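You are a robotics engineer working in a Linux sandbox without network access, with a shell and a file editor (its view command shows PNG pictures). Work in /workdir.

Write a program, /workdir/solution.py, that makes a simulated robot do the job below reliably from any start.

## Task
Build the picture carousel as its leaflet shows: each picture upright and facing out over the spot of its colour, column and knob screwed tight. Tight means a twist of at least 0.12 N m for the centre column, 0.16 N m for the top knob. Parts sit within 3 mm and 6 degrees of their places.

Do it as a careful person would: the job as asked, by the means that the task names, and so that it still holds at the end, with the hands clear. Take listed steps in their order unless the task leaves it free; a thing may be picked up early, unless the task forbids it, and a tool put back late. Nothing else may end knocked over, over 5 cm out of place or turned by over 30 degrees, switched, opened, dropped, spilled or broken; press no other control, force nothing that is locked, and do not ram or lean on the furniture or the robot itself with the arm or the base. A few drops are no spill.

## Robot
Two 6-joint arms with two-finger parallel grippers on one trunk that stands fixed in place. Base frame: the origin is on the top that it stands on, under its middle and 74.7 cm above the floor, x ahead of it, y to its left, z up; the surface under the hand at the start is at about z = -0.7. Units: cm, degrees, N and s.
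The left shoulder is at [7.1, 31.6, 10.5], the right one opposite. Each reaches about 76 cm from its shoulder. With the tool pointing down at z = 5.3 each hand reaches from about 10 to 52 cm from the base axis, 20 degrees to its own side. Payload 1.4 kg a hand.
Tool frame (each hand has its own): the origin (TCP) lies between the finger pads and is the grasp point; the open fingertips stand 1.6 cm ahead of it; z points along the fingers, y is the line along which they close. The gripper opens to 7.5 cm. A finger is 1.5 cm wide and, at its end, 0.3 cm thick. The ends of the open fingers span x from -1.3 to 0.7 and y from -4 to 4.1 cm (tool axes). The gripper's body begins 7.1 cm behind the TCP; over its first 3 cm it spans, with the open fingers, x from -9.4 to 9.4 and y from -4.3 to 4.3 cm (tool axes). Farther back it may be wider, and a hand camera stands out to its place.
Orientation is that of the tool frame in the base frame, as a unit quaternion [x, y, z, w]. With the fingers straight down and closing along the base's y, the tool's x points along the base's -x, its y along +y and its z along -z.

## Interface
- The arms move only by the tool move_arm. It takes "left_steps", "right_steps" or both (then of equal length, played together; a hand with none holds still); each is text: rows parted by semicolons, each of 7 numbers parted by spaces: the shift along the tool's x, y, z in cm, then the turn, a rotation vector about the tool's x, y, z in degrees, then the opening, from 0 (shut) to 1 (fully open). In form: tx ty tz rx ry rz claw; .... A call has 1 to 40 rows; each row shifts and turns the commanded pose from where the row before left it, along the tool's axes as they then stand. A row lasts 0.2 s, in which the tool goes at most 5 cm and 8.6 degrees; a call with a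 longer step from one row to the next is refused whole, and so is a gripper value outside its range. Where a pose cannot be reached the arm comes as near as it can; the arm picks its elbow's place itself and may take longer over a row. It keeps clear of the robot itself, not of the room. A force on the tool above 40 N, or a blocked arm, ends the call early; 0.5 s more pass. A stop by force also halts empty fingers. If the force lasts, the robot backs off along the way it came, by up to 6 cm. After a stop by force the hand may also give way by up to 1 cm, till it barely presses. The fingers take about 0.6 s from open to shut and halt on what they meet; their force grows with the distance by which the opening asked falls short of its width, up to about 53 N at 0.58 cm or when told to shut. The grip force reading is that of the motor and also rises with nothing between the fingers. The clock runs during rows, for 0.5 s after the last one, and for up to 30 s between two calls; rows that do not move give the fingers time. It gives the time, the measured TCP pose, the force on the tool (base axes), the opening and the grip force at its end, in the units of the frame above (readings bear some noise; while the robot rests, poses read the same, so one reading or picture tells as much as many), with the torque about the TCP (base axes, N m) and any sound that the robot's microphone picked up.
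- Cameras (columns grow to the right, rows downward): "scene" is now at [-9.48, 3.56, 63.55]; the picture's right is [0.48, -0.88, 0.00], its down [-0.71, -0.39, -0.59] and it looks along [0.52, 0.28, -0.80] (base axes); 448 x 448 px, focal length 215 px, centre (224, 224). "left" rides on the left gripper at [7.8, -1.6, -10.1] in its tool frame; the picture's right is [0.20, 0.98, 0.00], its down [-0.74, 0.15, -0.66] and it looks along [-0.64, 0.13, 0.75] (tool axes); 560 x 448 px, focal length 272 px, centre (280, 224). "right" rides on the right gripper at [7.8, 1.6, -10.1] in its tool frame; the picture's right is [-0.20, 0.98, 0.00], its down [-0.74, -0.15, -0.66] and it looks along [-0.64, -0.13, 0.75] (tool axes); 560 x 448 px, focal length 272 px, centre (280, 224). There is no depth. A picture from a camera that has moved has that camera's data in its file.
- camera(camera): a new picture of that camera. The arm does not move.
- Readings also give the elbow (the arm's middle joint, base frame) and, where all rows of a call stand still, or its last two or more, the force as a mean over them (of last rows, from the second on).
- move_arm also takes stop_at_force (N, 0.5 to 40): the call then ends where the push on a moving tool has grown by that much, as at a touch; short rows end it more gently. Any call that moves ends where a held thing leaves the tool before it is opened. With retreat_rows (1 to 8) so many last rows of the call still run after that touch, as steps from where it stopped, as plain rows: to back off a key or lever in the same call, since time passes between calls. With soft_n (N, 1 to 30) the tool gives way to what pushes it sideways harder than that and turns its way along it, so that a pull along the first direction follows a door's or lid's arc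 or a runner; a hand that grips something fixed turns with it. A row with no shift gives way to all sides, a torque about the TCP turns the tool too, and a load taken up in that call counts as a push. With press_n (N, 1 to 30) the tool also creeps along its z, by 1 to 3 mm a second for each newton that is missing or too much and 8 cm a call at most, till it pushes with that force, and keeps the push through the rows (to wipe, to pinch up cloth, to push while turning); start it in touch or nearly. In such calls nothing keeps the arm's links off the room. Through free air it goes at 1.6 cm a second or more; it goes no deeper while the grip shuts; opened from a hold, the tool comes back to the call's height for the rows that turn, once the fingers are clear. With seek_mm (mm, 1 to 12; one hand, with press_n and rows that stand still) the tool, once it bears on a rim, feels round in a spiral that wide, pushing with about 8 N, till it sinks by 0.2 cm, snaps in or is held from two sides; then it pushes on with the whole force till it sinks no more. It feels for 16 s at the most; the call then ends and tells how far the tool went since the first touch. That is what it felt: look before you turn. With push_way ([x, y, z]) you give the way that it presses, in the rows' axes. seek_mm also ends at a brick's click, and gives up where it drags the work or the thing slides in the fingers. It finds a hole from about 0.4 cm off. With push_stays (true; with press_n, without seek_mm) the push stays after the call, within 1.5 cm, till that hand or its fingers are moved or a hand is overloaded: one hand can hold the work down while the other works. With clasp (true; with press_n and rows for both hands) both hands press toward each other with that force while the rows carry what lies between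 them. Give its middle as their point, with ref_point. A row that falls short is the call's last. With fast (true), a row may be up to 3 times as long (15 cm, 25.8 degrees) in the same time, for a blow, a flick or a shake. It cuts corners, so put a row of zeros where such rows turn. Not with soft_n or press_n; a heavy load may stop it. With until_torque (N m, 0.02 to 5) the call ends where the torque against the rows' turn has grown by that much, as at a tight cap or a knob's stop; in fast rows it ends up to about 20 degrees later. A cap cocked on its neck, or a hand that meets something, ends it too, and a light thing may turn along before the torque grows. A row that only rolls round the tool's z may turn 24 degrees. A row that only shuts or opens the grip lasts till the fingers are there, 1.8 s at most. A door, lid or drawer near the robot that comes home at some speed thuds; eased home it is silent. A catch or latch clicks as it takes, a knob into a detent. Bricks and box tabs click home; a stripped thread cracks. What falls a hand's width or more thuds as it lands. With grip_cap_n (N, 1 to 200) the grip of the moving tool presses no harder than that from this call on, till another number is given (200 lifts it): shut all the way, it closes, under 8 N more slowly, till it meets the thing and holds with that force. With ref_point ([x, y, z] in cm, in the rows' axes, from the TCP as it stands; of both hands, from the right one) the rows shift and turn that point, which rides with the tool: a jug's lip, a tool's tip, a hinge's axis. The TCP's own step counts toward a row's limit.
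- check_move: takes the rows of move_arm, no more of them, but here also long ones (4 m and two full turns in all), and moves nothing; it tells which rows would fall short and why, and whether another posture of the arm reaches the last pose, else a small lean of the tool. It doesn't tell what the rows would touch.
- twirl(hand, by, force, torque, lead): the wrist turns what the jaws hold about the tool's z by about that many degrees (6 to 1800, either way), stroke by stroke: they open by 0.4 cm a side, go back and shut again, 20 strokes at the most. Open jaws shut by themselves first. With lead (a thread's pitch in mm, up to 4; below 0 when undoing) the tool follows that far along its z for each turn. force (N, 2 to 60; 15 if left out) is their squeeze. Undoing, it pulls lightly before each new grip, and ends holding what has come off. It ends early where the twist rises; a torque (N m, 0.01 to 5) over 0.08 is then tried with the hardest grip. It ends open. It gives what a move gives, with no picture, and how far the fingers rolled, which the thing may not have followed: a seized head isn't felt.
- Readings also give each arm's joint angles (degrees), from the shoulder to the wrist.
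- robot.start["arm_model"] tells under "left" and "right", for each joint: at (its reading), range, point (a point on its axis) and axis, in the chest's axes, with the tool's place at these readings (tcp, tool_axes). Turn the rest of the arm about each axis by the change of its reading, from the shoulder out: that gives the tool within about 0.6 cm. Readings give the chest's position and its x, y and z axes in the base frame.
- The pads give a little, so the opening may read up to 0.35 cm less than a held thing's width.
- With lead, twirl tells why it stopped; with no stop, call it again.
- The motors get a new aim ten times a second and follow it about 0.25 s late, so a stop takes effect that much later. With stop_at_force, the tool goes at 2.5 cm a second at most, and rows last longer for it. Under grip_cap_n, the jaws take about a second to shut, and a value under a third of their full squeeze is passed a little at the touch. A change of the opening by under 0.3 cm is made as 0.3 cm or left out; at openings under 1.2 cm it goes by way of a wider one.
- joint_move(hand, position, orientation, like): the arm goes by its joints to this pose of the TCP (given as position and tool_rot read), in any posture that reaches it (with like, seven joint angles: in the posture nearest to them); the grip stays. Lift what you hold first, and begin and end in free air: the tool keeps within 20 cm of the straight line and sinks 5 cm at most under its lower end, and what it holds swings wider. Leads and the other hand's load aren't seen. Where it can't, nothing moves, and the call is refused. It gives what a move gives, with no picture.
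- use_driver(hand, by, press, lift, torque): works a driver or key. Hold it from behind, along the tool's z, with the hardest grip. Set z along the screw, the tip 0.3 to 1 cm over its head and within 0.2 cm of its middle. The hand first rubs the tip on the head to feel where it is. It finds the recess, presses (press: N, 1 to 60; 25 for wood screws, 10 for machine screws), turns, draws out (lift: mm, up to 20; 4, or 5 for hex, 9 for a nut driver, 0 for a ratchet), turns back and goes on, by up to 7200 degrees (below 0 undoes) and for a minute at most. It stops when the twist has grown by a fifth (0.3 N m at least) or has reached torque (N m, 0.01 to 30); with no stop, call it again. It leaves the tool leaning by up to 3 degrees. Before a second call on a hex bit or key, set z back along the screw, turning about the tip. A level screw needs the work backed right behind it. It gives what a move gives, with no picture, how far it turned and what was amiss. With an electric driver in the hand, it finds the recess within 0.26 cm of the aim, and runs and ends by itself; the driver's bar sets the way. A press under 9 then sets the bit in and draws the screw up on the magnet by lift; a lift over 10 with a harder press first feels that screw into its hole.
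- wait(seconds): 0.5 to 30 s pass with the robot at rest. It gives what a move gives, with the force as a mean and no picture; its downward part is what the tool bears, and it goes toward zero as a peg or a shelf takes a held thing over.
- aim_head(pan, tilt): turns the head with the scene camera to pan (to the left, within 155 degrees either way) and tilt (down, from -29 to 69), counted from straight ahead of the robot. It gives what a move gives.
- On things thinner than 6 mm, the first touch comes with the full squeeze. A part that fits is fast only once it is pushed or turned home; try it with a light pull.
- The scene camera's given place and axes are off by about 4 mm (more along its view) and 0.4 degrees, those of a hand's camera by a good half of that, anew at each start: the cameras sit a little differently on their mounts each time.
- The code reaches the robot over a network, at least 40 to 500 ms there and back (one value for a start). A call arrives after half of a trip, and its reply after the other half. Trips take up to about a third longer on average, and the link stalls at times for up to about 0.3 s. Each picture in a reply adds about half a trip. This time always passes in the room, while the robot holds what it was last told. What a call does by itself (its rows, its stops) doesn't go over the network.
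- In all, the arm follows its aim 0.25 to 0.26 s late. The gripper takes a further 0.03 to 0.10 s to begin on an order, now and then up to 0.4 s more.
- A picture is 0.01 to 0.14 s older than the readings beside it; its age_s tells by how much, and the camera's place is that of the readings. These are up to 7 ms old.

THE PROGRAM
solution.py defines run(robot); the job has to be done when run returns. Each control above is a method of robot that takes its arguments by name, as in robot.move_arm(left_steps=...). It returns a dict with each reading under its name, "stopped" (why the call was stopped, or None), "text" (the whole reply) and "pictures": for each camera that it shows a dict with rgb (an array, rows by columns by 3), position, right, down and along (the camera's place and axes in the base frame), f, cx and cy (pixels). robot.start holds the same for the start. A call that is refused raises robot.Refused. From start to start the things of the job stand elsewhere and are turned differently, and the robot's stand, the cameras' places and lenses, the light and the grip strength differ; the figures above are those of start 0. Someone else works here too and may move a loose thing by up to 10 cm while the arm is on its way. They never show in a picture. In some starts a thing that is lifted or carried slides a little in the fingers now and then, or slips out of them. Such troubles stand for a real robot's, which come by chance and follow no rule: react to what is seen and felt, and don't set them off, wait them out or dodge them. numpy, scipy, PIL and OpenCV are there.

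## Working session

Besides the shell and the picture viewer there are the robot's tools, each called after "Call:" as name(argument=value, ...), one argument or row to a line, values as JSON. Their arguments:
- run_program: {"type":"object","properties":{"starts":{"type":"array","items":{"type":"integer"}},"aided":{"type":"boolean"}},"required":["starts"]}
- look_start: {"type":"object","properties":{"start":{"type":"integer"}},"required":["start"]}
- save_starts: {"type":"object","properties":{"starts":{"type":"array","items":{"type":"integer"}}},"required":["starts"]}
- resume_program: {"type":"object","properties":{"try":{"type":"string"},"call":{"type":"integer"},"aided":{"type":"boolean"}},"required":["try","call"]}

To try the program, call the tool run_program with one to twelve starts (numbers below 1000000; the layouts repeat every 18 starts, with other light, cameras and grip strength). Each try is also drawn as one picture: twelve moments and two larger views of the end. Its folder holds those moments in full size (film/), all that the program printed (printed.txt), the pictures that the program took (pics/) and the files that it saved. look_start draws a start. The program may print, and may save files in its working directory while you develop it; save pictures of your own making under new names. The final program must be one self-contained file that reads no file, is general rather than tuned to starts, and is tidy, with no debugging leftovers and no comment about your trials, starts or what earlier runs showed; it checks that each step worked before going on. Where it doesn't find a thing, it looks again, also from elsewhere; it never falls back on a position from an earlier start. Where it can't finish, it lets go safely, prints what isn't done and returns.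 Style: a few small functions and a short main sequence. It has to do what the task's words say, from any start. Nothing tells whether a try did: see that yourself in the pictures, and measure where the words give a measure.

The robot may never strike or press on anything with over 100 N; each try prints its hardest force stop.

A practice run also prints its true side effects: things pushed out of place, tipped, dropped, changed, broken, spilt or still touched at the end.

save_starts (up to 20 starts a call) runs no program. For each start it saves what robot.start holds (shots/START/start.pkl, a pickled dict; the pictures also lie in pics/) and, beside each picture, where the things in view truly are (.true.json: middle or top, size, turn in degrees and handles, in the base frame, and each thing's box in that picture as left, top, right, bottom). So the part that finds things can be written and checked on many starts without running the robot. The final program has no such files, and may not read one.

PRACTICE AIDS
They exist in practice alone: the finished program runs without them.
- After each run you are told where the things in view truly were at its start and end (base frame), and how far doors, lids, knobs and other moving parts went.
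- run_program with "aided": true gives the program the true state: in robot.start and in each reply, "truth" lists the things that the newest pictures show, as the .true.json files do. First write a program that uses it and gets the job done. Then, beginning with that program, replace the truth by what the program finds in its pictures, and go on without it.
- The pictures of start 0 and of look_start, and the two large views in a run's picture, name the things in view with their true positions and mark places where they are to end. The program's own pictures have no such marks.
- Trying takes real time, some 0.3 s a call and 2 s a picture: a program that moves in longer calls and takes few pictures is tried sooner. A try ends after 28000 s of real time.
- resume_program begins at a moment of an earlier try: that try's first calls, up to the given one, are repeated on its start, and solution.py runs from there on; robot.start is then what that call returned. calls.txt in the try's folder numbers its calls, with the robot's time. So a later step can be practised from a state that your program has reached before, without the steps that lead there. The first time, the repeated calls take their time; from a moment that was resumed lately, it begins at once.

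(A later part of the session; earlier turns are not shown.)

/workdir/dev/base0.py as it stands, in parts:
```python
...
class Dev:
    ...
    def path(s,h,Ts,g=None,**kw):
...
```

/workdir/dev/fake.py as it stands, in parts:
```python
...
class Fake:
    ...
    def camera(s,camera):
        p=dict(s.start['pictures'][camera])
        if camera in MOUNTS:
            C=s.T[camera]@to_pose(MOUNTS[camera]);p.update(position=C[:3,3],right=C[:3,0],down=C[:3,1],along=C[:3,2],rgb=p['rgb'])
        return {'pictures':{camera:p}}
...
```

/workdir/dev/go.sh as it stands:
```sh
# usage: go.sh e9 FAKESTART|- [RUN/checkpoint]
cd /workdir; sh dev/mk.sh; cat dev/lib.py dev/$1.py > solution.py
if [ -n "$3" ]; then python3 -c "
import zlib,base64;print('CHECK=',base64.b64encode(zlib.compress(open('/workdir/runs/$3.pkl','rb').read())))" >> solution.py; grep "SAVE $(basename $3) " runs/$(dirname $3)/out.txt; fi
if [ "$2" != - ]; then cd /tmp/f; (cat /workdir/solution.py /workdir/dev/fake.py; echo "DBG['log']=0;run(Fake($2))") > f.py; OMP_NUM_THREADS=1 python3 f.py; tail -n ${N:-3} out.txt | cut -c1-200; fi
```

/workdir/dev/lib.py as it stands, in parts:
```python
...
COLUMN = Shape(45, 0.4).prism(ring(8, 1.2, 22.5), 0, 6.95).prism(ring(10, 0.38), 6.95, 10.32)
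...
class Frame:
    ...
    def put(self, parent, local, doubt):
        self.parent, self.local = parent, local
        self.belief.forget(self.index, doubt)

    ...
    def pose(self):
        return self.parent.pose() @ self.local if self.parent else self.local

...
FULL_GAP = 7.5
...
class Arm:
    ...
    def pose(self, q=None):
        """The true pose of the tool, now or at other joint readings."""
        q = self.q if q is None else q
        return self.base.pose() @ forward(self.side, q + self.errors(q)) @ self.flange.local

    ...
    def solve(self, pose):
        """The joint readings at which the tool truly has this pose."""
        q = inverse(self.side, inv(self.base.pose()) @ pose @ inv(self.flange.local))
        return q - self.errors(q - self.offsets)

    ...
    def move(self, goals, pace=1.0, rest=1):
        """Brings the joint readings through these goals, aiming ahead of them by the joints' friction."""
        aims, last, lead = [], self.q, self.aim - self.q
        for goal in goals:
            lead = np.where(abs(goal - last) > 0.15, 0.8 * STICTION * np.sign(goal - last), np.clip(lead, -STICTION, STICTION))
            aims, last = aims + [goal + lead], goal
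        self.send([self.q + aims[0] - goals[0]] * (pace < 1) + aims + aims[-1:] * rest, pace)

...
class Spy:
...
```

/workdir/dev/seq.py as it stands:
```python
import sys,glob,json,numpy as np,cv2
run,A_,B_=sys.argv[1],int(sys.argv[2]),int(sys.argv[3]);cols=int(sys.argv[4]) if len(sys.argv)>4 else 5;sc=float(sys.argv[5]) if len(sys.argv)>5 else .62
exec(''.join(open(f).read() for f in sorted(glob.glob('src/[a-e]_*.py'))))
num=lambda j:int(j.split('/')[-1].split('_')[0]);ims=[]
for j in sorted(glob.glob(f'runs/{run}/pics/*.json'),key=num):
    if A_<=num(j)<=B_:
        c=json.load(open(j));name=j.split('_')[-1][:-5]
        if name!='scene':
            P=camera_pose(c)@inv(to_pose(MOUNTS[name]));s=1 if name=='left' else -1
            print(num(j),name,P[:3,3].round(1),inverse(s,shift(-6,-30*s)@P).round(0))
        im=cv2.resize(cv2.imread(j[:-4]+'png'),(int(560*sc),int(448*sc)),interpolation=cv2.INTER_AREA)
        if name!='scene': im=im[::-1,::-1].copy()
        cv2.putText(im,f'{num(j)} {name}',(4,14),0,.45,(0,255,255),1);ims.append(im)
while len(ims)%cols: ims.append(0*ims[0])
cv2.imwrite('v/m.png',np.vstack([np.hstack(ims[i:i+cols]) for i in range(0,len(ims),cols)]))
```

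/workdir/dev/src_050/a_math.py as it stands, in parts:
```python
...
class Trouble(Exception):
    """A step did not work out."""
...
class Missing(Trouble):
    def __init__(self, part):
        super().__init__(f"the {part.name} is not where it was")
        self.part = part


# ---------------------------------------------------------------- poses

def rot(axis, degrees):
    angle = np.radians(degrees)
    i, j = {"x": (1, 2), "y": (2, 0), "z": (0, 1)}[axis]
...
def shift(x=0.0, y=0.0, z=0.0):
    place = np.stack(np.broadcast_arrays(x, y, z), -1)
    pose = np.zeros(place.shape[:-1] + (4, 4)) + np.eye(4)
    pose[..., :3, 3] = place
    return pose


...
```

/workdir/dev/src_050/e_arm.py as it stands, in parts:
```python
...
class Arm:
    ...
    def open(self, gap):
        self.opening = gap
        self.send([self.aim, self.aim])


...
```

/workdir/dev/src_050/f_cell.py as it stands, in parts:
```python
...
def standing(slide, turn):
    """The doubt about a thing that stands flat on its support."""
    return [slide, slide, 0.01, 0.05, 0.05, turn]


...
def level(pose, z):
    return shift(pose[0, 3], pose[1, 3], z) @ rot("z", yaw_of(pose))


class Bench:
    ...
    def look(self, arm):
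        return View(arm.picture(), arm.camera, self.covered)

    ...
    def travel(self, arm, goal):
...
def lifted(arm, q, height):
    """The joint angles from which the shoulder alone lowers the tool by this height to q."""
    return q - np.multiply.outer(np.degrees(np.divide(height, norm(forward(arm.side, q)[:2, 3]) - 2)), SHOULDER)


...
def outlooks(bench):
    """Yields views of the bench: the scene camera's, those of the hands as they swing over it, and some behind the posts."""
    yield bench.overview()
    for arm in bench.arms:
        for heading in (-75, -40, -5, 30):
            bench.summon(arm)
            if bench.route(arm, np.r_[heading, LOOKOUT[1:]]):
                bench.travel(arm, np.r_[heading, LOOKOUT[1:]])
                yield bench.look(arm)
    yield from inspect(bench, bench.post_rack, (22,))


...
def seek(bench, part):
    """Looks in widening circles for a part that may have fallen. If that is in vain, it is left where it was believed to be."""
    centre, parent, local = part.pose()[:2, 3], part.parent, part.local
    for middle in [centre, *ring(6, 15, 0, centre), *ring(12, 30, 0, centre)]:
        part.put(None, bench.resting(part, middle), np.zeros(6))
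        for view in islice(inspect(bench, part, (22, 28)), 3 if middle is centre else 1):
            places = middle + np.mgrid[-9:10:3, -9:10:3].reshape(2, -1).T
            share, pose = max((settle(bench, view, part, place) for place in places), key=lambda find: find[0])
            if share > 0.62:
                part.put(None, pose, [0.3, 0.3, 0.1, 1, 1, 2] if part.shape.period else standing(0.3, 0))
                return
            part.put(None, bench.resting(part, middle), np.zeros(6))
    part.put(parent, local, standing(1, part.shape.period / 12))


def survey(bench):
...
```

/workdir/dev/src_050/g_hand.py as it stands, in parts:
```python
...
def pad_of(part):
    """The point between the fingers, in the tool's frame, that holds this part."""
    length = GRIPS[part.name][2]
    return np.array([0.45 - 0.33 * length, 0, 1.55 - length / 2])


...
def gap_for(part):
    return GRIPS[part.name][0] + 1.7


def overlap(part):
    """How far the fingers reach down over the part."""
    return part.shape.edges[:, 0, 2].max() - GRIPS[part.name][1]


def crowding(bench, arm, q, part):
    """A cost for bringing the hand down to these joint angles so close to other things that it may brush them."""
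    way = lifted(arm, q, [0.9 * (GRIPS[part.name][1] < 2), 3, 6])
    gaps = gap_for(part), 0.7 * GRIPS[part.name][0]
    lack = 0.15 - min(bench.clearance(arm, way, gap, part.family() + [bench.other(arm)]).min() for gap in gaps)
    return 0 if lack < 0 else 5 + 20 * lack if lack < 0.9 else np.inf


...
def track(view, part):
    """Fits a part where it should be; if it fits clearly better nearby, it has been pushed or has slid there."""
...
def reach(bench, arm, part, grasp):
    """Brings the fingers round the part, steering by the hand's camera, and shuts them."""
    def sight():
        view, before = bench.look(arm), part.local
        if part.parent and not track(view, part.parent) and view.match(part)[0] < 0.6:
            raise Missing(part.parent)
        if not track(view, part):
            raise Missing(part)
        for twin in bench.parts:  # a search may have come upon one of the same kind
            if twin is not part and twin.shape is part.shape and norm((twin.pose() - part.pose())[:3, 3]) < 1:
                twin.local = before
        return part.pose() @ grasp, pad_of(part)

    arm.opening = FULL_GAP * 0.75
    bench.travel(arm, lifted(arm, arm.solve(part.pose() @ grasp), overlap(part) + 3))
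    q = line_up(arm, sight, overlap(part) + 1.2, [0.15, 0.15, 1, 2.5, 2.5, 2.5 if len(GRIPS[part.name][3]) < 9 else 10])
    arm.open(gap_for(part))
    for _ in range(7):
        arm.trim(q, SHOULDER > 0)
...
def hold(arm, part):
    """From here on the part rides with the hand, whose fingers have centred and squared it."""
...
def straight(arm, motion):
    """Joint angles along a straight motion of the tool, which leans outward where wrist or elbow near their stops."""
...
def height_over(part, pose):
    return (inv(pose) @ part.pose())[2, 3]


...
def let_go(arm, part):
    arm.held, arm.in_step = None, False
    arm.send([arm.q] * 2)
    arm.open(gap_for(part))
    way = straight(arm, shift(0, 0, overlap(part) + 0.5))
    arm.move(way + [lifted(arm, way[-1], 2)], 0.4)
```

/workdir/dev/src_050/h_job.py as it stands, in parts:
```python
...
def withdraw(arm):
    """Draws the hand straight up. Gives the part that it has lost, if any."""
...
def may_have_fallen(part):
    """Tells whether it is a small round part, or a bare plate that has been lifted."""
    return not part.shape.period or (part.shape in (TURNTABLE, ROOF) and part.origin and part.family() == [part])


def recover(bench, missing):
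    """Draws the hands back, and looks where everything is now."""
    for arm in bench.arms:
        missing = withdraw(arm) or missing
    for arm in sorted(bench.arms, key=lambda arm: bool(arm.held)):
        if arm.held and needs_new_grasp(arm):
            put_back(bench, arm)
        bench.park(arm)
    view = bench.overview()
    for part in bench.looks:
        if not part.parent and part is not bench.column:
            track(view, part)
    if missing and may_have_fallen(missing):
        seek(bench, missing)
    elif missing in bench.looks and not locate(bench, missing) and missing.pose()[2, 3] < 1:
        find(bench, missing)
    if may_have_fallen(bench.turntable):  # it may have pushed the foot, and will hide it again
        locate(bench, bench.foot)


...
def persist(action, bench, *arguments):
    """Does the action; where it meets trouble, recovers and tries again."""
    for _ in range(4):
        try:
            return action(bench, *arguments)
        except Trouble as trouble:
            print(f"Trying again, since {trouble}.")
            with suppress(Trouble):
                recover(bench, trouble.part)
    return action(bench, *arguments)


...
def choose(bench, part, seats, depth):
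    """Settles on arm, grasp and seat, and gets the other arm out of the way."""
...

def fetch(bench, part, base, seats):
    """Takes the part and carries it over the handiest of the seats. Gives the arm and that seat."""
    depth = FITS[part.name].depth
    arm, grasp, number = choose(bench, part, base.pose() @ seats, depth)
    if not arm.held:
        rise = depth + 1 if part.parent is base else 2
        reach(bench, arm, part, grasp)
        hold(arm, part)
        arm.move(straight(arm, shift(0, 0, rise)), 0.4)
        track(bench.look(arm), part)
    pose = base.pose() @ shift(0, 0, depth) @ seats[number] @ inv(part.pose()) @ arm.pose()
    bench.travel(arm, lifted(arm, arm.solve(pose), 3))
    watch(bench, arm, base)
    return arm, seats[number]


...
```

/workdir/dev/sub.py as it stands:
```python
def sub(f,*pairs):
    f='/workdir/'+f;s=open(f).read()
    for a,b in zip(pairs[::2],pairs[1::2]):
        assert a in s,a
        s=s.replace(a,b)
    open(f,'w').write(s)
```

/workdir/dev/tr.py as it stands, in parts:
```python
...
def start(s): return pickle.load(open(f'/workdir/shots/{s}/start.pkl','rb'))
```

View /workdir/v/m.png

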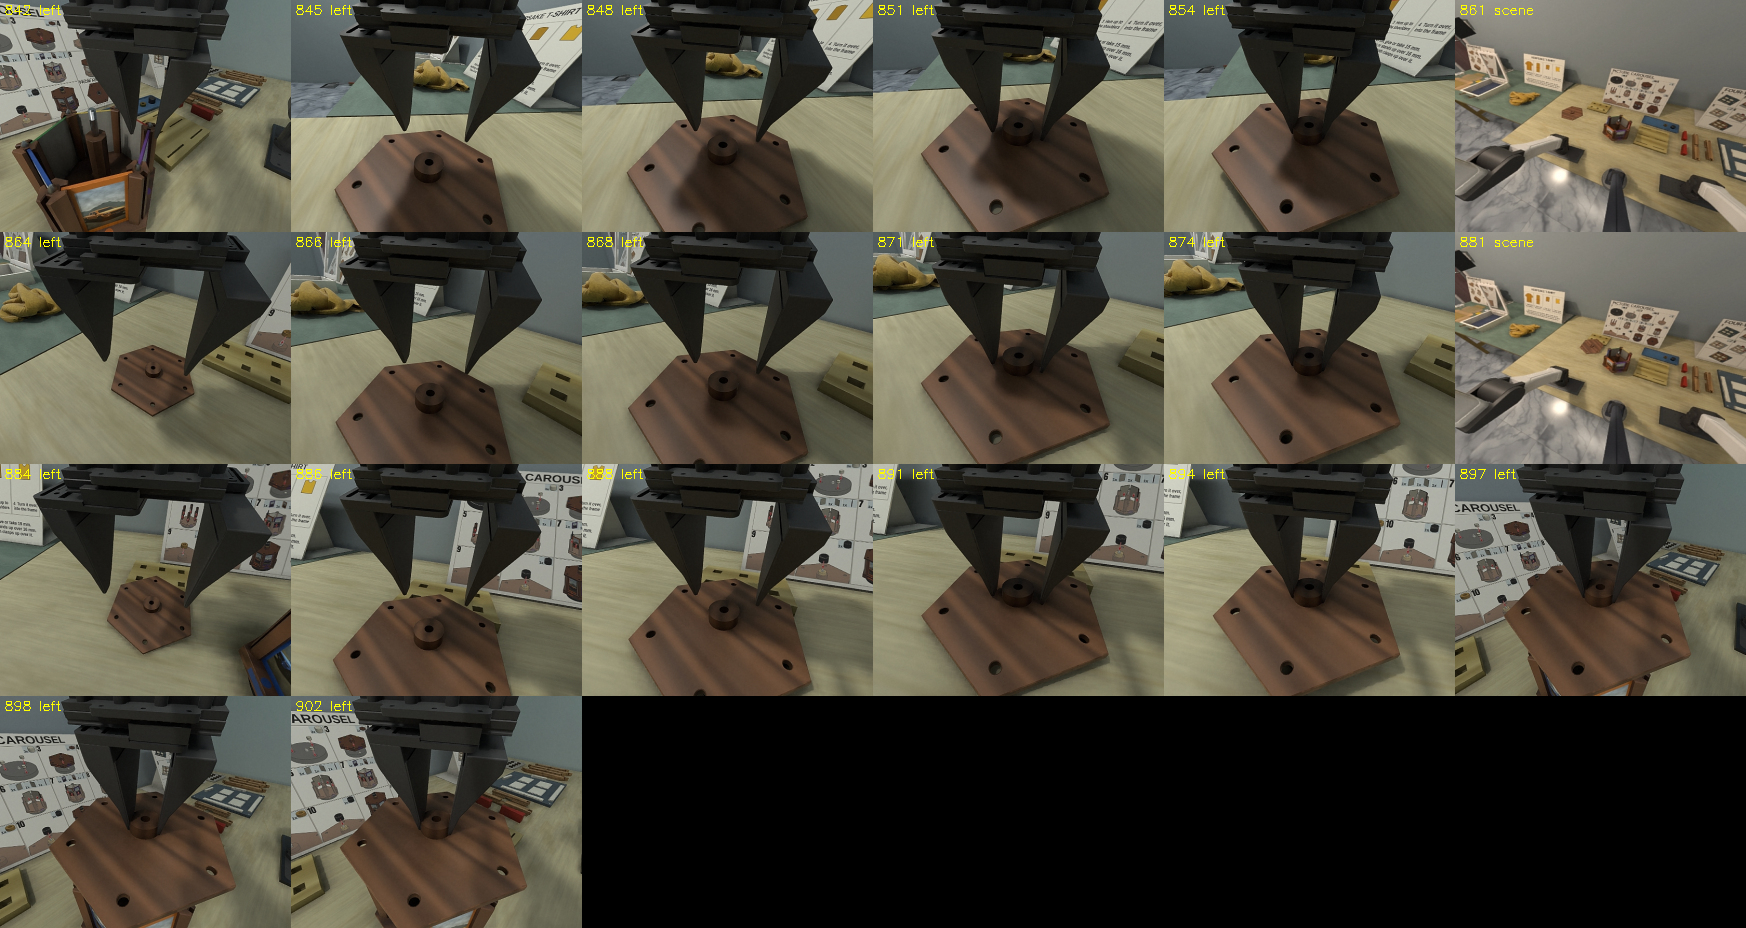

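```bash
cd /workdir; python3 dev/seq.py 051_start514 170 215 | head -20; python3 - <<'E'
import cv2,numpy as np,glob
def c(run,n):
    f=glob.glob(f'/workdir/runs/{run}/pics/{n:03d}_*.png')[0]
    im=cv2.imread(f)[::-1,::-1][130:350,180:380]
    im=(255*(im/255.)**0.6).astype(np.uint8)
    im=cv2.resize(im,None,fx=2.1,fy=2.1,interpolation=cv2.INTER_CUBIC);cv2.putText(im,f'{run[-3:]} {n}',(4,16),0,.55,(0,255,255),1);return im
r=[c('051_start550',195),c('051_start550',198),c('051_start512',916),c('051_start512',919)]
r2=[c('051_start553',851),c('051_start553',854),c('051_start553',874),c('051_start553',894)]
cv2.imwrite('/workdir/v/m.png',np.vstack([np.hstack(r),np.hstack(r2)]))
E
```

```text
172 left [20.4 -1.7  7.4] [65. 20. 91. 61. 90. -1.]
180 left [20.3 -1.5 10.7] [65. 19. 85. 68. 89. -1.]
183 left [49.2 27.6 18.1] [  9.  30.  55.  79.  92. -52.]
185 left [53.2 27.5 14.9] [  3.  37.  50.  71.  85. -15.]
189 left [53.4 27.5 13. ] [  3.  40.  50.  71.  86. -13.]
193 left [53.1 27.4  5.8] [  3.  49.  49.  71.  86. -13.]
196 left [53.1 27.3  8. ] [  3.  50.  42.  77.  86. -13.]
200 left [20.2 -1.2 15.6] [65. 11. 85. 68. 88. -1.]
201 left [20.2 -1.2 15.5] [65. 11. 85. 68. 88. -1.]
204 left [20.8 -1.5 13.5] [64. 15. 84. 69. 87. -3.]
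208 left [20.8 -1.5 14. ] [64. 15. 84. 69. 87. -3.]
214 left [20.2 -1.3 13.5] [65. 14. 85. 69. 87. -3.]
```

View /workdir/v/m.png

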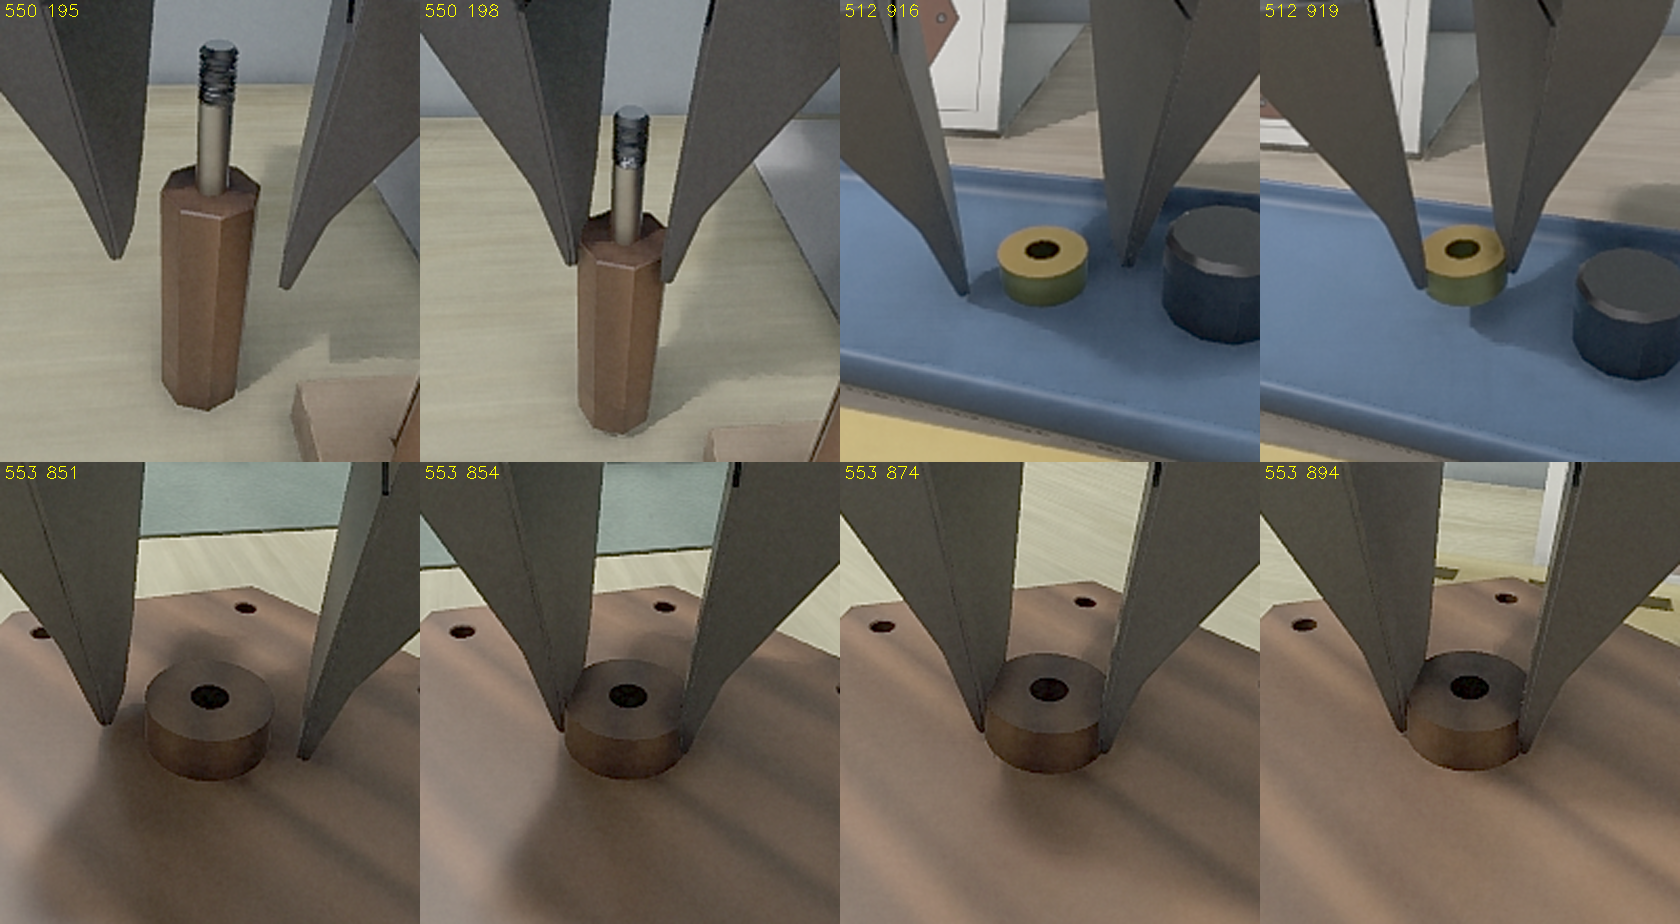

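```bash
cd /workdir; cp solution.py dev/final_051.py; cat > solution.py <<'E'
def run(robot):
    print(robot.start["text"][:400])
    for pan, tilt in [(28, 53), (0, 69), (0, 25), (-50, 40), (60, 35), (100, 60), (-100, 60), (155, 65), (-155, 65)]:
        robot.aim_head(pan=pan, tilt=tilt)
        r = robot.camera(camera="scene")
        t = r["truth"]
        print(pan, tilt, [x for x in (t if isinstance(t, list) else t.items()) if "collar" in str(x)[:80]][:2])
    r = robot.camera(camera="right")
    print([x for x in r["truth"] if "collar" in str(x)[:80]][:2])
E
```

```text
(no output)
```

Call:
resume_program(
  try="051_start512",
  call=859,
  aided=true,
)

```text
start 512: the program ran to its end; ended at 1425 s after 19 calls; force stops 0; side effects: none; picture: runs/052_start512/film.png
truly, at the start (base frame, cm): carousel foot middle [23.1, 11.8, 0.8], turned 70.0 degrees; nylon glide middle [37.7, -11.0, 0.3], turned 82.0 degrees; turntable middle [26.2, 34.6, 1.6], turned -80.0 degrees; grooved post middle [40.8, 34.9, 5.1], turned -65.0 degrees; grooved post middle [40.4, 30.2, 5.1], turned -65.0 degrees; grooved post middle [39.1, 25.4, 5.2], turned -65.0 degrees; grooved post middle [45.6, 34.5, 5.1], turned -65.0 degrees; grooved post middle [45.2, 29.7, 5.1], turned -65.0 degrees; grooved post middle [44.7, 25.0, 5.1], turned -65.0 degrees; small red picture middle [23.6, -13.0, 4.1], turned -95.0 degrees; small yellow picture middle [18.1, -3.7, 4.1], turned -95.0 degrees; small green picture middle [30.5, -4.7, 4.1], turned -95.0 degrees; small blue picture middle [17.4, -12.5, 4.1], turned -95.0 degrees; small orange picture middle [29.7, -13.5, 4.1], turned -95.0 degrees; small purple picture middle [24.3, -4.2, 4.1], turned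 -95.0 degrees; carousel roof middle [25.8, 59.2, 0.3], turned -65.0 degrees
truly, at the end (base frame, cm): turntable middle [23.1, 11.8, 3.9], turned -121.0 degrees; grooved post middle [29.7, 11.6, 7.6], turned -2.0 degrees; grooved post middle [20.0, 17.6, 7.6], turned -1.0 degrees; grooved post middle [26.6, 17.4, 7.6], turned 59.0 degrees; grooved post middle [19.7, 6.1, 7.6], turned -1.0 degrees; grooved post middle [26.3, 6.0, 7.6], turned -61.0 degrees; grooved post middle [16.5, 12.0, 7.6], turned 59.0 degrees; small red picture middle [23.0, 6.1, 7.7], turned -2.0 degrees; carousel roof middle [23.1, 11.8, 13.1], turned 179.0 degrees; brass collar middle [30.4, 11.0, -0.2], turned -13.0 degrees; centre column middle [23.1, 11.8, 10.4], turned -122.0 degrees; fittings tray middle [37.6, -11.6, 0.0], turned -98.0 degrees; carousel leaflet middle [57.4, 9.2, 12.6], turned -94.0 degrees; red wedge middle [21.0, -24.9, 0.9], turned -5.0 degrees; long oak bar middle [26.0, -31.4, 0.3], turned -5.0 degrees
time: 1399.2
left_position: [6.05, 29.84, 73.66]
left_tool_rot: [0.003, 0.288, 0.002, 0.958]
left_contact_force: [0.8, -0.4, -0.6]
left_torque: [-0.01, 0.01, -0.02]
left_finger_gap: 4.44
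left_grip_force: 0.0
left_joint angles: [-0.5, -39.3, 0.0, 48.1, 24.7, 89.4, 0.1]
left_elbow: [-8.7, 29.9, 30.9]
right_position: [29.07, 5.91, 18.16]
right_tool_rot: [-0.488, 0.85, 0.106, 0.17]
right_contact_force
28 53 [{'name': 'brass collar', 'centre': [30.4, 11.0, -0.2], 'size': [2.2, 2.2, 0.9], 'yaw': -13.0, 'tilt': 180, 'foot_top_z': [-0.6, 0.3]}]
0 69 [{'name': 'brass collar', 'centre': [30.4, 11.0, -0.2], 'size': [2.2, 2.2, 0.9], 'yaw': -13.0, 'tilt': 180, 'foot_top_z': [-0.6, 0.3]}]
0 25 [{'name': 'brass collar', 'centre': [30.4, 11.0, -0.2], 'size': [2.2, 2.2, 0.9], 'yaw': -13.0, 'tilt': 180, 'foot_top_z': [-0.6, 0.3]}]
-50 40 [{'name': 'brass collar', 'centre': [30.4, 11.0, -0.2], 'size': [2.2, 2.2, 0.9], 'yaw': -13.0, 'tilt': 180, 'foot_top_z': [-0.6, 0.3]}]
60 35 [{'name': 'brass collar', 'centre': [30.4, 11.0, -0.2], 'size': [2.2, 2.2, 0.9], 'yaw': -13.0, 'tilt': 180, 'foot_top_z': [-0.6, 0.3]}]
100 60 [{'name': 'brass collar', 'centre': [30.4, 11.0, -0.2], 'size': [2.2, 2.2, 0.9], 'yaw': -13.0, 'tilt': 180, 'foot_top_z': [-0.6, 0.3]}]
-100 60 [{'name': 'brass collar', 'centre': [30.4, 11.0, -0.2], 'size': [2.2, 2.2, 0.9], 'yaw': -13.0, 'tilt': 180, 'foot_top_z': [-0.6, 0.3]}]
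155 65 [{'name': 'brass collar', 'centre': [30.4, 11.0, -0.2], 'size': [2.2, 2.2, 0.9], 'yaw': -13.0, 'tilt': 180, 'foot_top_z': [-0.6, 0.3]}]
-155 65 [{'name': 'brass collar', 'centre': [30.4, 11.0, -0.2], 'size': [2.2, 2.2, 0.9], 'yaw': -13.0, 'tilt': 180, 'foot_top_z': [-0.6, 0.3]}]
[{'name': 'brass collar', 'centre': [30.4, 11.0, -0.2], 'size': [2.2, 2.2, 0.9], 'yaw': -13.0, 'tilt': 180, 'foot_top_z': [-0.6, 0.3]}]
```

```bash
cd /workdir; cp dev/final_051.py solution.py
```

```text
(no output)
```

```bash
cd /workdir; python3 - <<'E'
import sys; sys.path.insert(0,'dev')
from sub import sub
sub('src/a_math.py','''        self.part = part

''','''        self.part = part


class Lost(Exception):
    """A part has fallen and cannot be picked up, so that trying again is of no use."""

''')
sub('src/f_cell.py','''    """Looks in widening circles for a part that may have fallen. If that is in vain, it is left where it was believed to be."""''',
'''    """Looks in widening circles for a part that may have fallen. Tells whether it is found upright."""''',
'''else standing(0.3, 0))
                return
''','''else standing(0.3, 0))
                return True
''',
'''    part.put(parent, local, standing(1, part.shape.period / 12))
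''','''    part.put(parent, local, standing(1, part.shape.period / 12))
    return False
''')
sub('src/g_hand.py','''                twin.local = before
        return part.pose() @ grasp, pad_of(part)

    arm.opening = FULL_GAP * 0.75
    bench.travel(arm, lifted(arm, arm.solve(part.pose() @ grasp), overlap(part) + 3))
''','''                twin.local = before
        if norm((part.pose() - planned)[:2, 3]) > 1.5 and np.isinf(crowding(bench, arm, arm.solve(part.pose() @ grasp), part)):
            raise Trouble(f"there is no room for the hand where the {part.name} is now")
        return part.pose() @ grasp, pad_of(part)

    arm.opening, planned = FULL_GAP * 0.75, part.pose()
    bench.travel(arm, lifted(arm, arm.solve(planned @ grasp), overlap(part) + 3))
''')
sub('src/h_job.py','''    for arm in bench.arms:
        missing = withdraw(arm) or missing
''','''    dropped = [part for arm in bench.arms if (part := withdraw(arm))]
    missing = dropped[0] if dropped else missing
''',
'''    if missing and may_have_fallen(missing):
        seek(bench, missing)
''','''    if dropped and not missing.parent:
        if not seek(bench, missing):
            raise Lost(f"the {missing.name} has fallen over or out of sight")
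    elif missing and may_have_fallen(missing):
        seek(bench, missing)
''',
'''def fetch(bench, part, base, seats):''','''def take(bench, arm, part, grasp, rise):
    """Grips the part and lifts it. A column that slides in the fingers is set down again, before it falls over."""
    reach(bench, arm, part, grasp)
    hold(arm, part)
    place, in_hand = part.pose(), inv(arm.pose()) @ part.pose()
    arm.move(straight(arm, shift(0, 0, rise)), 0.4)
    track(bench.look(arm), part)
    if part.shape is COLUMN and height_over(part, arm.pose() @ in_hand) < -0.6:
        arm.move(straight(arm, shift(0, 0, -0.15) @ level(place, place[2, 3]) @ inv(part.pose())), 0.2)
        part.put(*part.origin[:2], standing(0.4, 3))
        let_go(arm, part)
        raise Trouble(f"the {part.name} has slipped")


def fetch(bench, part, base, seats):''',
'''        rise = depth + 1 if part.parent is base else 2
        reach(bench, arm, part, grasp)
        hold(arm, part)
        arm.move(straight(arm, shift(0, 0, rise)), 0.4)
        track(bench.look(arm), part)
''','''        take(bench, arm, part, grasp, depth + 1 if part.parent is base else 2)
''',
'''    except Trouble as trouble:
        print(f"Giving up''','''    except (Trouble, Lost) as trouble:
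        print(f"Giving up''')
E
cat dev/e13.py; grep -n "^def \|^class " dev/lib.py | tail -n 45 | cut -c1-110; cat dev/mk.sh
```

```text
job=run
@guarded
def run(robot):job(Spy(robot))
1380:def fetch(bench, part, base, seats):
1396:def seen_height(view, part, base, seat):
1404:def is_fast(bench, arm, base):
1417:def catches(bench, arm, height):
1430:def has_entered(bench, arm, base, mouth):
1442:def comes_off(bench, arm, base, mouth):
1452:def enter(bench, arm, base, mouth):
1476:def set_in(bench, arm, base, seat):
1493:def mount(bench, part, base, seats):
1508:def post_tops(bench, view, seat, lean):
1520:def slide_down(bench, arm, seat, along, across):
1538:def slot(bench, picture, seat):
1556:def on_axis(part, table, height):
1561:def arc(bench, arm, height):
1573:def stroke(arm, way, force):
1581:def tighten(arm, way, tight):
1599:def screw(bench, part, start, home, tight):
1620:def turn_table(bench, heading):
1634:def present(bench, part, seats, turns):
1646:def draw_near(bench, plate):
1669:def set_aside(bench, part, base, spots):
1677:def tell_colours(bench, part, patches, orders):
1692:def get_ready(bench):
1698:def fit_glides(bench):
1704:def fit_turntable(bench):
1711:def fit_column(bench):
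1720:def fit_posts(bench):
1733:def fit_pictures(bench):
1745:def fit_roof(bench):
1750:def fit_collar(bench):
1754:def fit_knob(bench):
1763:def run(robot):
1782:def overlay(view,parts,sc=1.5):
1789:class Spy:
1811:def hook():
1883:def true(b,p):
1888:class Pk(pickle.Pickler):
1892:class Unp(pickle.Unpickler):
1894:def save(b,name,*extra):
1897:def restore(robot,path=None):
1903:def guarded(f):
1910:def fm(v,d=2):return '('+' '.join(f'{x:.{d}f}'.replace('0.','.') if abs(x)<1 else f'{x:.{d}f}' for x in v
1911:def where(tag,arm):
1914:def truth_of(b,p):
1918:def rel(b,p,base):
cd /workdir/dev; cat ../src/[a-z]_*.py dbg0.py > lib.py
```

```bash
cd /workdir; sed -n '/^class Spy/,/^def true/p' dev/dbg0.py | cut -c1-190; grep -h -A7 "TAKE column" runs/049_start400/out.txt | head -12 | cut -c1-200
```

```text
class Spy:
    def __init__(s,robot,n=0): s.r=robot;s.n=n;s.start=robot.start;s.Refused=robot.Refused;s.pics=0;s.truth=[];s.t=0
    def __getattr__(s,k):
        if k.startswith('__'):raise AttributeError(k)
        f=getattr(s.r,k)
        def g(**kw):
            s.n+=1;r=f(**kw);s.t=r.get('time',s.t)
            if r.get('truth'):s.truth=r['truth'];s.watch()
            if k!='camera':
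                for l in r['text'].split('\n'):
                    if l and not l.startswith(('time','left_','right_','chest','head')) and 'joints allow' not in l and 'stops so far' not in l:print('\n   !',k,l,end='')
            return r
        return g
    def watch(s):
        for t in s.truth:
            if 'centre' in t and not any(k in t['name'] for k in ('glide','grooved')) and any(k in t['name'] for k in ('carousel','turnt','small','rack','tray','collar','knob','column')) and
                o=DBG.get(t['name']);n=np.r_[t['centre'],t['yaw'],t['tilt']]
                if o is None or norm((o-n)[:3])>.25 or abs(wrap(o-n)[3:]).max()>3.5:
                    if o is not None and DBG.get('held','?') not in t['name']:print(' MOVED',t['name'].replace('small ',''),fm((n-o)[:3],1),round(wrap(n[3]-o[3])),'tilt',int(n[4]),end='')
                    DBG[t['name']]=n
    def __reduce__(s): return (int,())
DBG=dict(n=0)
def hook():
    sys.stdout=open('out.txt','w',buffering=1)
    i0,f0,m0=View.__init__,View.fit,View.match
    def init(s,*a):
        i0(s,*a);s.no=DBG['n'];DBG['n']+=1;s.done=[]
    def match(s,p):
        r=m0(s,p);s.last=r;return r
    def fit(s,p,*a):
        ok=f0(s,p,*a);s.done.append(p)
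        tw=s.last[1][0] if s.last[1] else np.zeros(6)
        print(f'\n  #{s.no}' if len(s.done)==1 else ',',f'{p.name} {s.last[0]:.2f}{"" if ok else " NO"}',fm(tw,1) if ok and (norm(tw[:3])>.25 or norm(tw[3:])>1.5) else '',end='')
        if ok and s.camera.parent and DBG.get('log',1):
            P=[o for o in p.belief.owners if isinstance(o,Part)];s.good=getattr(s,'good',[])+p.family()
            pickle.dump(dict(png=cv2.imencode('.png',s.rgb)[1],f=s.focal,c=s.centre,C=s.camera.pose(),parts=[(o.name,o.pose(),o.solids(),o in s.good) for o in P],hand=s.camera.parent.solids(
        cv2.imwrite(f'o{s.no}.jpg',overlay(s,s.done)[::(1 if s.camera.parent is None else -1),::(1 if s.camera.parent is None else -1),::-1]);return ok
    View.__init__,View.fit,View.match=init,fit,match
    def wrapf(name,after):
        f=globals()[name]
        def g(*a,**k):
            r=f(*a,**k);after(r,*a,**k);return r
        globals()[name]=g
    wrapf('landing',lambda r,arm,*a:print(f' m{r[1]:.1f}',end=''))
    wrapf('hold',lambda r,arm,p:DBG.update(held=p.name))
    wrapf('let_go',lambda *a,**k:DBG.update(held='?'))
    r0=reach
    def reach2(b,arm,p,g):
        print('\nTAKE',p.name,f't={b.robot.t} call={b.robot.n}',arm.name,'pitch',round(180-tilt_of(g)),arm.solve(p.pose()@g).round().astype(int).tolist(),end='');r0(b,arm,p,g)
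    globals()['reach']=reach2
    o0=offer
    def offer2(b,arm,base,mouth,*a):
        DBG.update(b=b,base=base,mouth=mouth);q=o0(b,arm,base,mouth,*a);where('hover',arm);return q
    globals()['offer']=offer2
    for n in ('dip','feel','press'):wrapf(n,lambda r,arm,*a,n=n:where(n,arm))
    wrapf('watch',lambda r,b,arm,base:rel(b,arm.held,base))
    wrapf('mount',lambda r,b,p,base,*a,**k:(rel(b,p,base),print(' DEV',fm(to_twist(inv(DBG['mouth']@shift(0,0,-FITS[p.name][0]))@p.local)),end=''),save(b,f'c{b.robot.n}')))
    wrapf('slot',lambda r,b,p,*a:(rel(b,p,b.turntable),print(' DEV',end=''),save(b,f'c{b.robot.n}')))
    wrapf('post_tops',lambda r,b,v,s,l:print(' GRV' if l<3 else ' SPREAD',fm((r-[[-3.305,0],[3.305,0]]).ravel()),end=''))
    wrapf('choose',lambda r,b,p,s,d:print(f'\nCOST {plan(b,p,s,d)[0]:.1f}',end='') if DBG.get('log',1)==0 else 0)
    wrapf('get_ready',lambda r,b:save(b,'cal'))
    wrapf('seek',lambda r,b,p:print('\nSEEK',r,fm(p.pose()[:3,3]),end=''))
    wrapf('screw',lambda r,b,p,*a,**k:(rel(b,p,b.turntable),save(b,f'c{b.robot.n}')))
    wrapf('stroke',lambda r,arm,way,f:print(f' s{len(way)}/{f:.0f}/{arm.reply[arm.name+"_contact_force"][2]:.0f}:{r}',end=''))
    wrapf('tell_colours',lambda r,*a:print('\ncolours',[int(x) for x in r.values()],end=''))
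    wrapf('turn_table',lambda r,b,d:print('\nTURNED',d,end=''))
    wrapf('height_over',lambda r,p,m:print(' ',fm((inv(m)@p.pose())[:3,3]),end='',sep=''))
    t0=Arm.trim
    def trim(s,goal,j):
        q=s.q.copy();t0(s,goal,j)
        if DBG.get('trim'):print('\n    want',fm(np.where(j,goal-q,0)),'got',fm(s.q-q),'lead',fm(s.aim-s.q),end='')
    Arm.trim=trim
    s0=Arm.joint_move
    def gis(s,aim):
        q=aim;s0(s,aim)
        if abs(s.q-q).max()>3 or not s.in_step:print(' SYNC',s.in_step,fm(s.q-q,1),end='')
    Arm.joint_move=gis
    wrapf('seen_height',lambda r,*a:print(f' SEEN {r:.2f}',end=''))
    wrapf('put_back',lambda r,*a:print(' PUTBACK',end=''))
    wrapf('is_fast',lambda r,*a:print(' FAST',r,end=''))
    fs=follow_slide
    def fs2(v,p):
        l=p.local;fs(v,p)
        if l is not p.local:print(' SLID',(inv(l)@p.local)[2,3].round(2),end='')
    globals()['follow_slide']=fs2
    wrapf('touch',lambda *a:print(' TOUCH',end=''))
    h0=View.hue
    View.hue=lambda s,p:(h:=h0(s,p),print(f' h{h:.0f}',end=''))[0]
    g0=grip
    def grip2(arm,p,*a,**k):
        T=inv(arm.pose())@p.pose();h=apply(inv(T),pad_of(p))[0,2];arm.held or print(' pad',h.round(2),fm((apply(T,h*UP)[0]-pad_of(p))[:2]),end='')
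        try:return g0(arm,p,*a,**k)
        finally:arm.held or print(' gap',arm.gap,end='')
    globals()['grip']=grip2
def true(b,p):
TAKE column t=268.3 call=149 left pitch 30 [-39, 54, 43, 58, 68, -34]
  #52 column 0.83 (.1 -.2 -.0 .0 -.0 .3) m5.1 m1.3 m1.0 m1.0 m0.2
  #53 column 0.80  m1.1 m0.4
  #54 column 0.83  m0.7
  #55 column 0.79  pad 5.6 (-.01 .08) gap 2.12
  #56 column 0.79 
  #57 turntable 0.78 , column 0.68 
  #58 turntable 0.77 , column 0.68  m3.0 m1.3 m0.4 m0.5
--
TAKE column t=442.3 call=230 left pitch 10 [-1, -13, 118, 65, 87, -2]
  #63 turntable 0.71 , column 0.66  m2.4 m1.5 m1.1 m0.2
  #64 turntable 0.74 , column 0.67  m0.7
```

```bash
cd /workdir; python3 - <<'E'
import sys; sys.path.insert(0,'dev')
from sub import sub
sub('src/h_job.py','''    hold(arm, part)
    place, in_hand = part.pose(), inv(arm.pose()) @ part.pose()
''','''    place, in_hand = part.pose(), inv(arm.pose()) @ part.pose()
    hold(arm, part)
''','shift(0, 0, -0.15) @ level(place, place[2, 3]) @ inv','shift(0, 0, -0.15) @ place @ inv')
E
cat > dev/e17.py <<'E'
job=run
@guarded
def run(robot):
    G=globals();foot=[t['centre'] for t in robot.start['truth'] if 'foot' in t['name']][0]
    modes={(19.8,-3.1):0,(22.2,-20.5):1,(16,11.7):1,(42.9,20.9):1,(26,-6.4):1,(33.2,-4.3):2,(24.4,12.1):2,(35.1,10.1):2,(23.8,17.2):3,(18.8,9):3,(27.7,29.6):4,(25.9,0):5}
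    mode=modes[min(modes,key=lambda k:norm(np.subtract(k,foot[:2])))];print('MODE',mode)
    h0,n=hold,[0]
    def hold2(arm,p):
        h0(arm,p)
        if p.name!={4:'post',5:'picture'}.get(mode,'column') or mode==0:return
        n[0]+=1
        if mode==1 and n[0]<3:
            arm.open(gap_for(p));arm.move(straight(arm,shift(0,0,1.1)),0.3);arm.open(0)
        if mode==2 and n[0]<3:
            arm.open(gap_for(p));raise Trouble('test')
        if mode>=3 and n[0]<2:
            arm.move(straight(arm,shift(0,0,3)),0.4);arm.move([lifted(arm,arm.q,10 if mode>3 else 3)]);arm.move([arm.q+[-20 if mode>3 else -5,0,0,0,0,0]]);arm.open(gap_for(p));raise Trouble('test')
    G['hold']=hold2
    for k in ('fit_posts','fit_pictures','fit_roof','fit_collar','fit_knob'):G[k]=lambda b:None
    if mode:
        G['fit_glides']=G['fit_turntable']=lambda b:None
        def pick(b,p):
            arm,g,_=choose(b,p,p.pose()[None],0);take(b,arm,p,g,2)
        def col(b):
            persist(confirm,b,b.column);persist(pick,b,{4:b.posts[0],5:b.pictures[0]}.get(mode,b.column))
        G['fit_column']=col
    job(Spy(robot))
E
sh dev/go.sh e17 -
```

```text
(no output)
```

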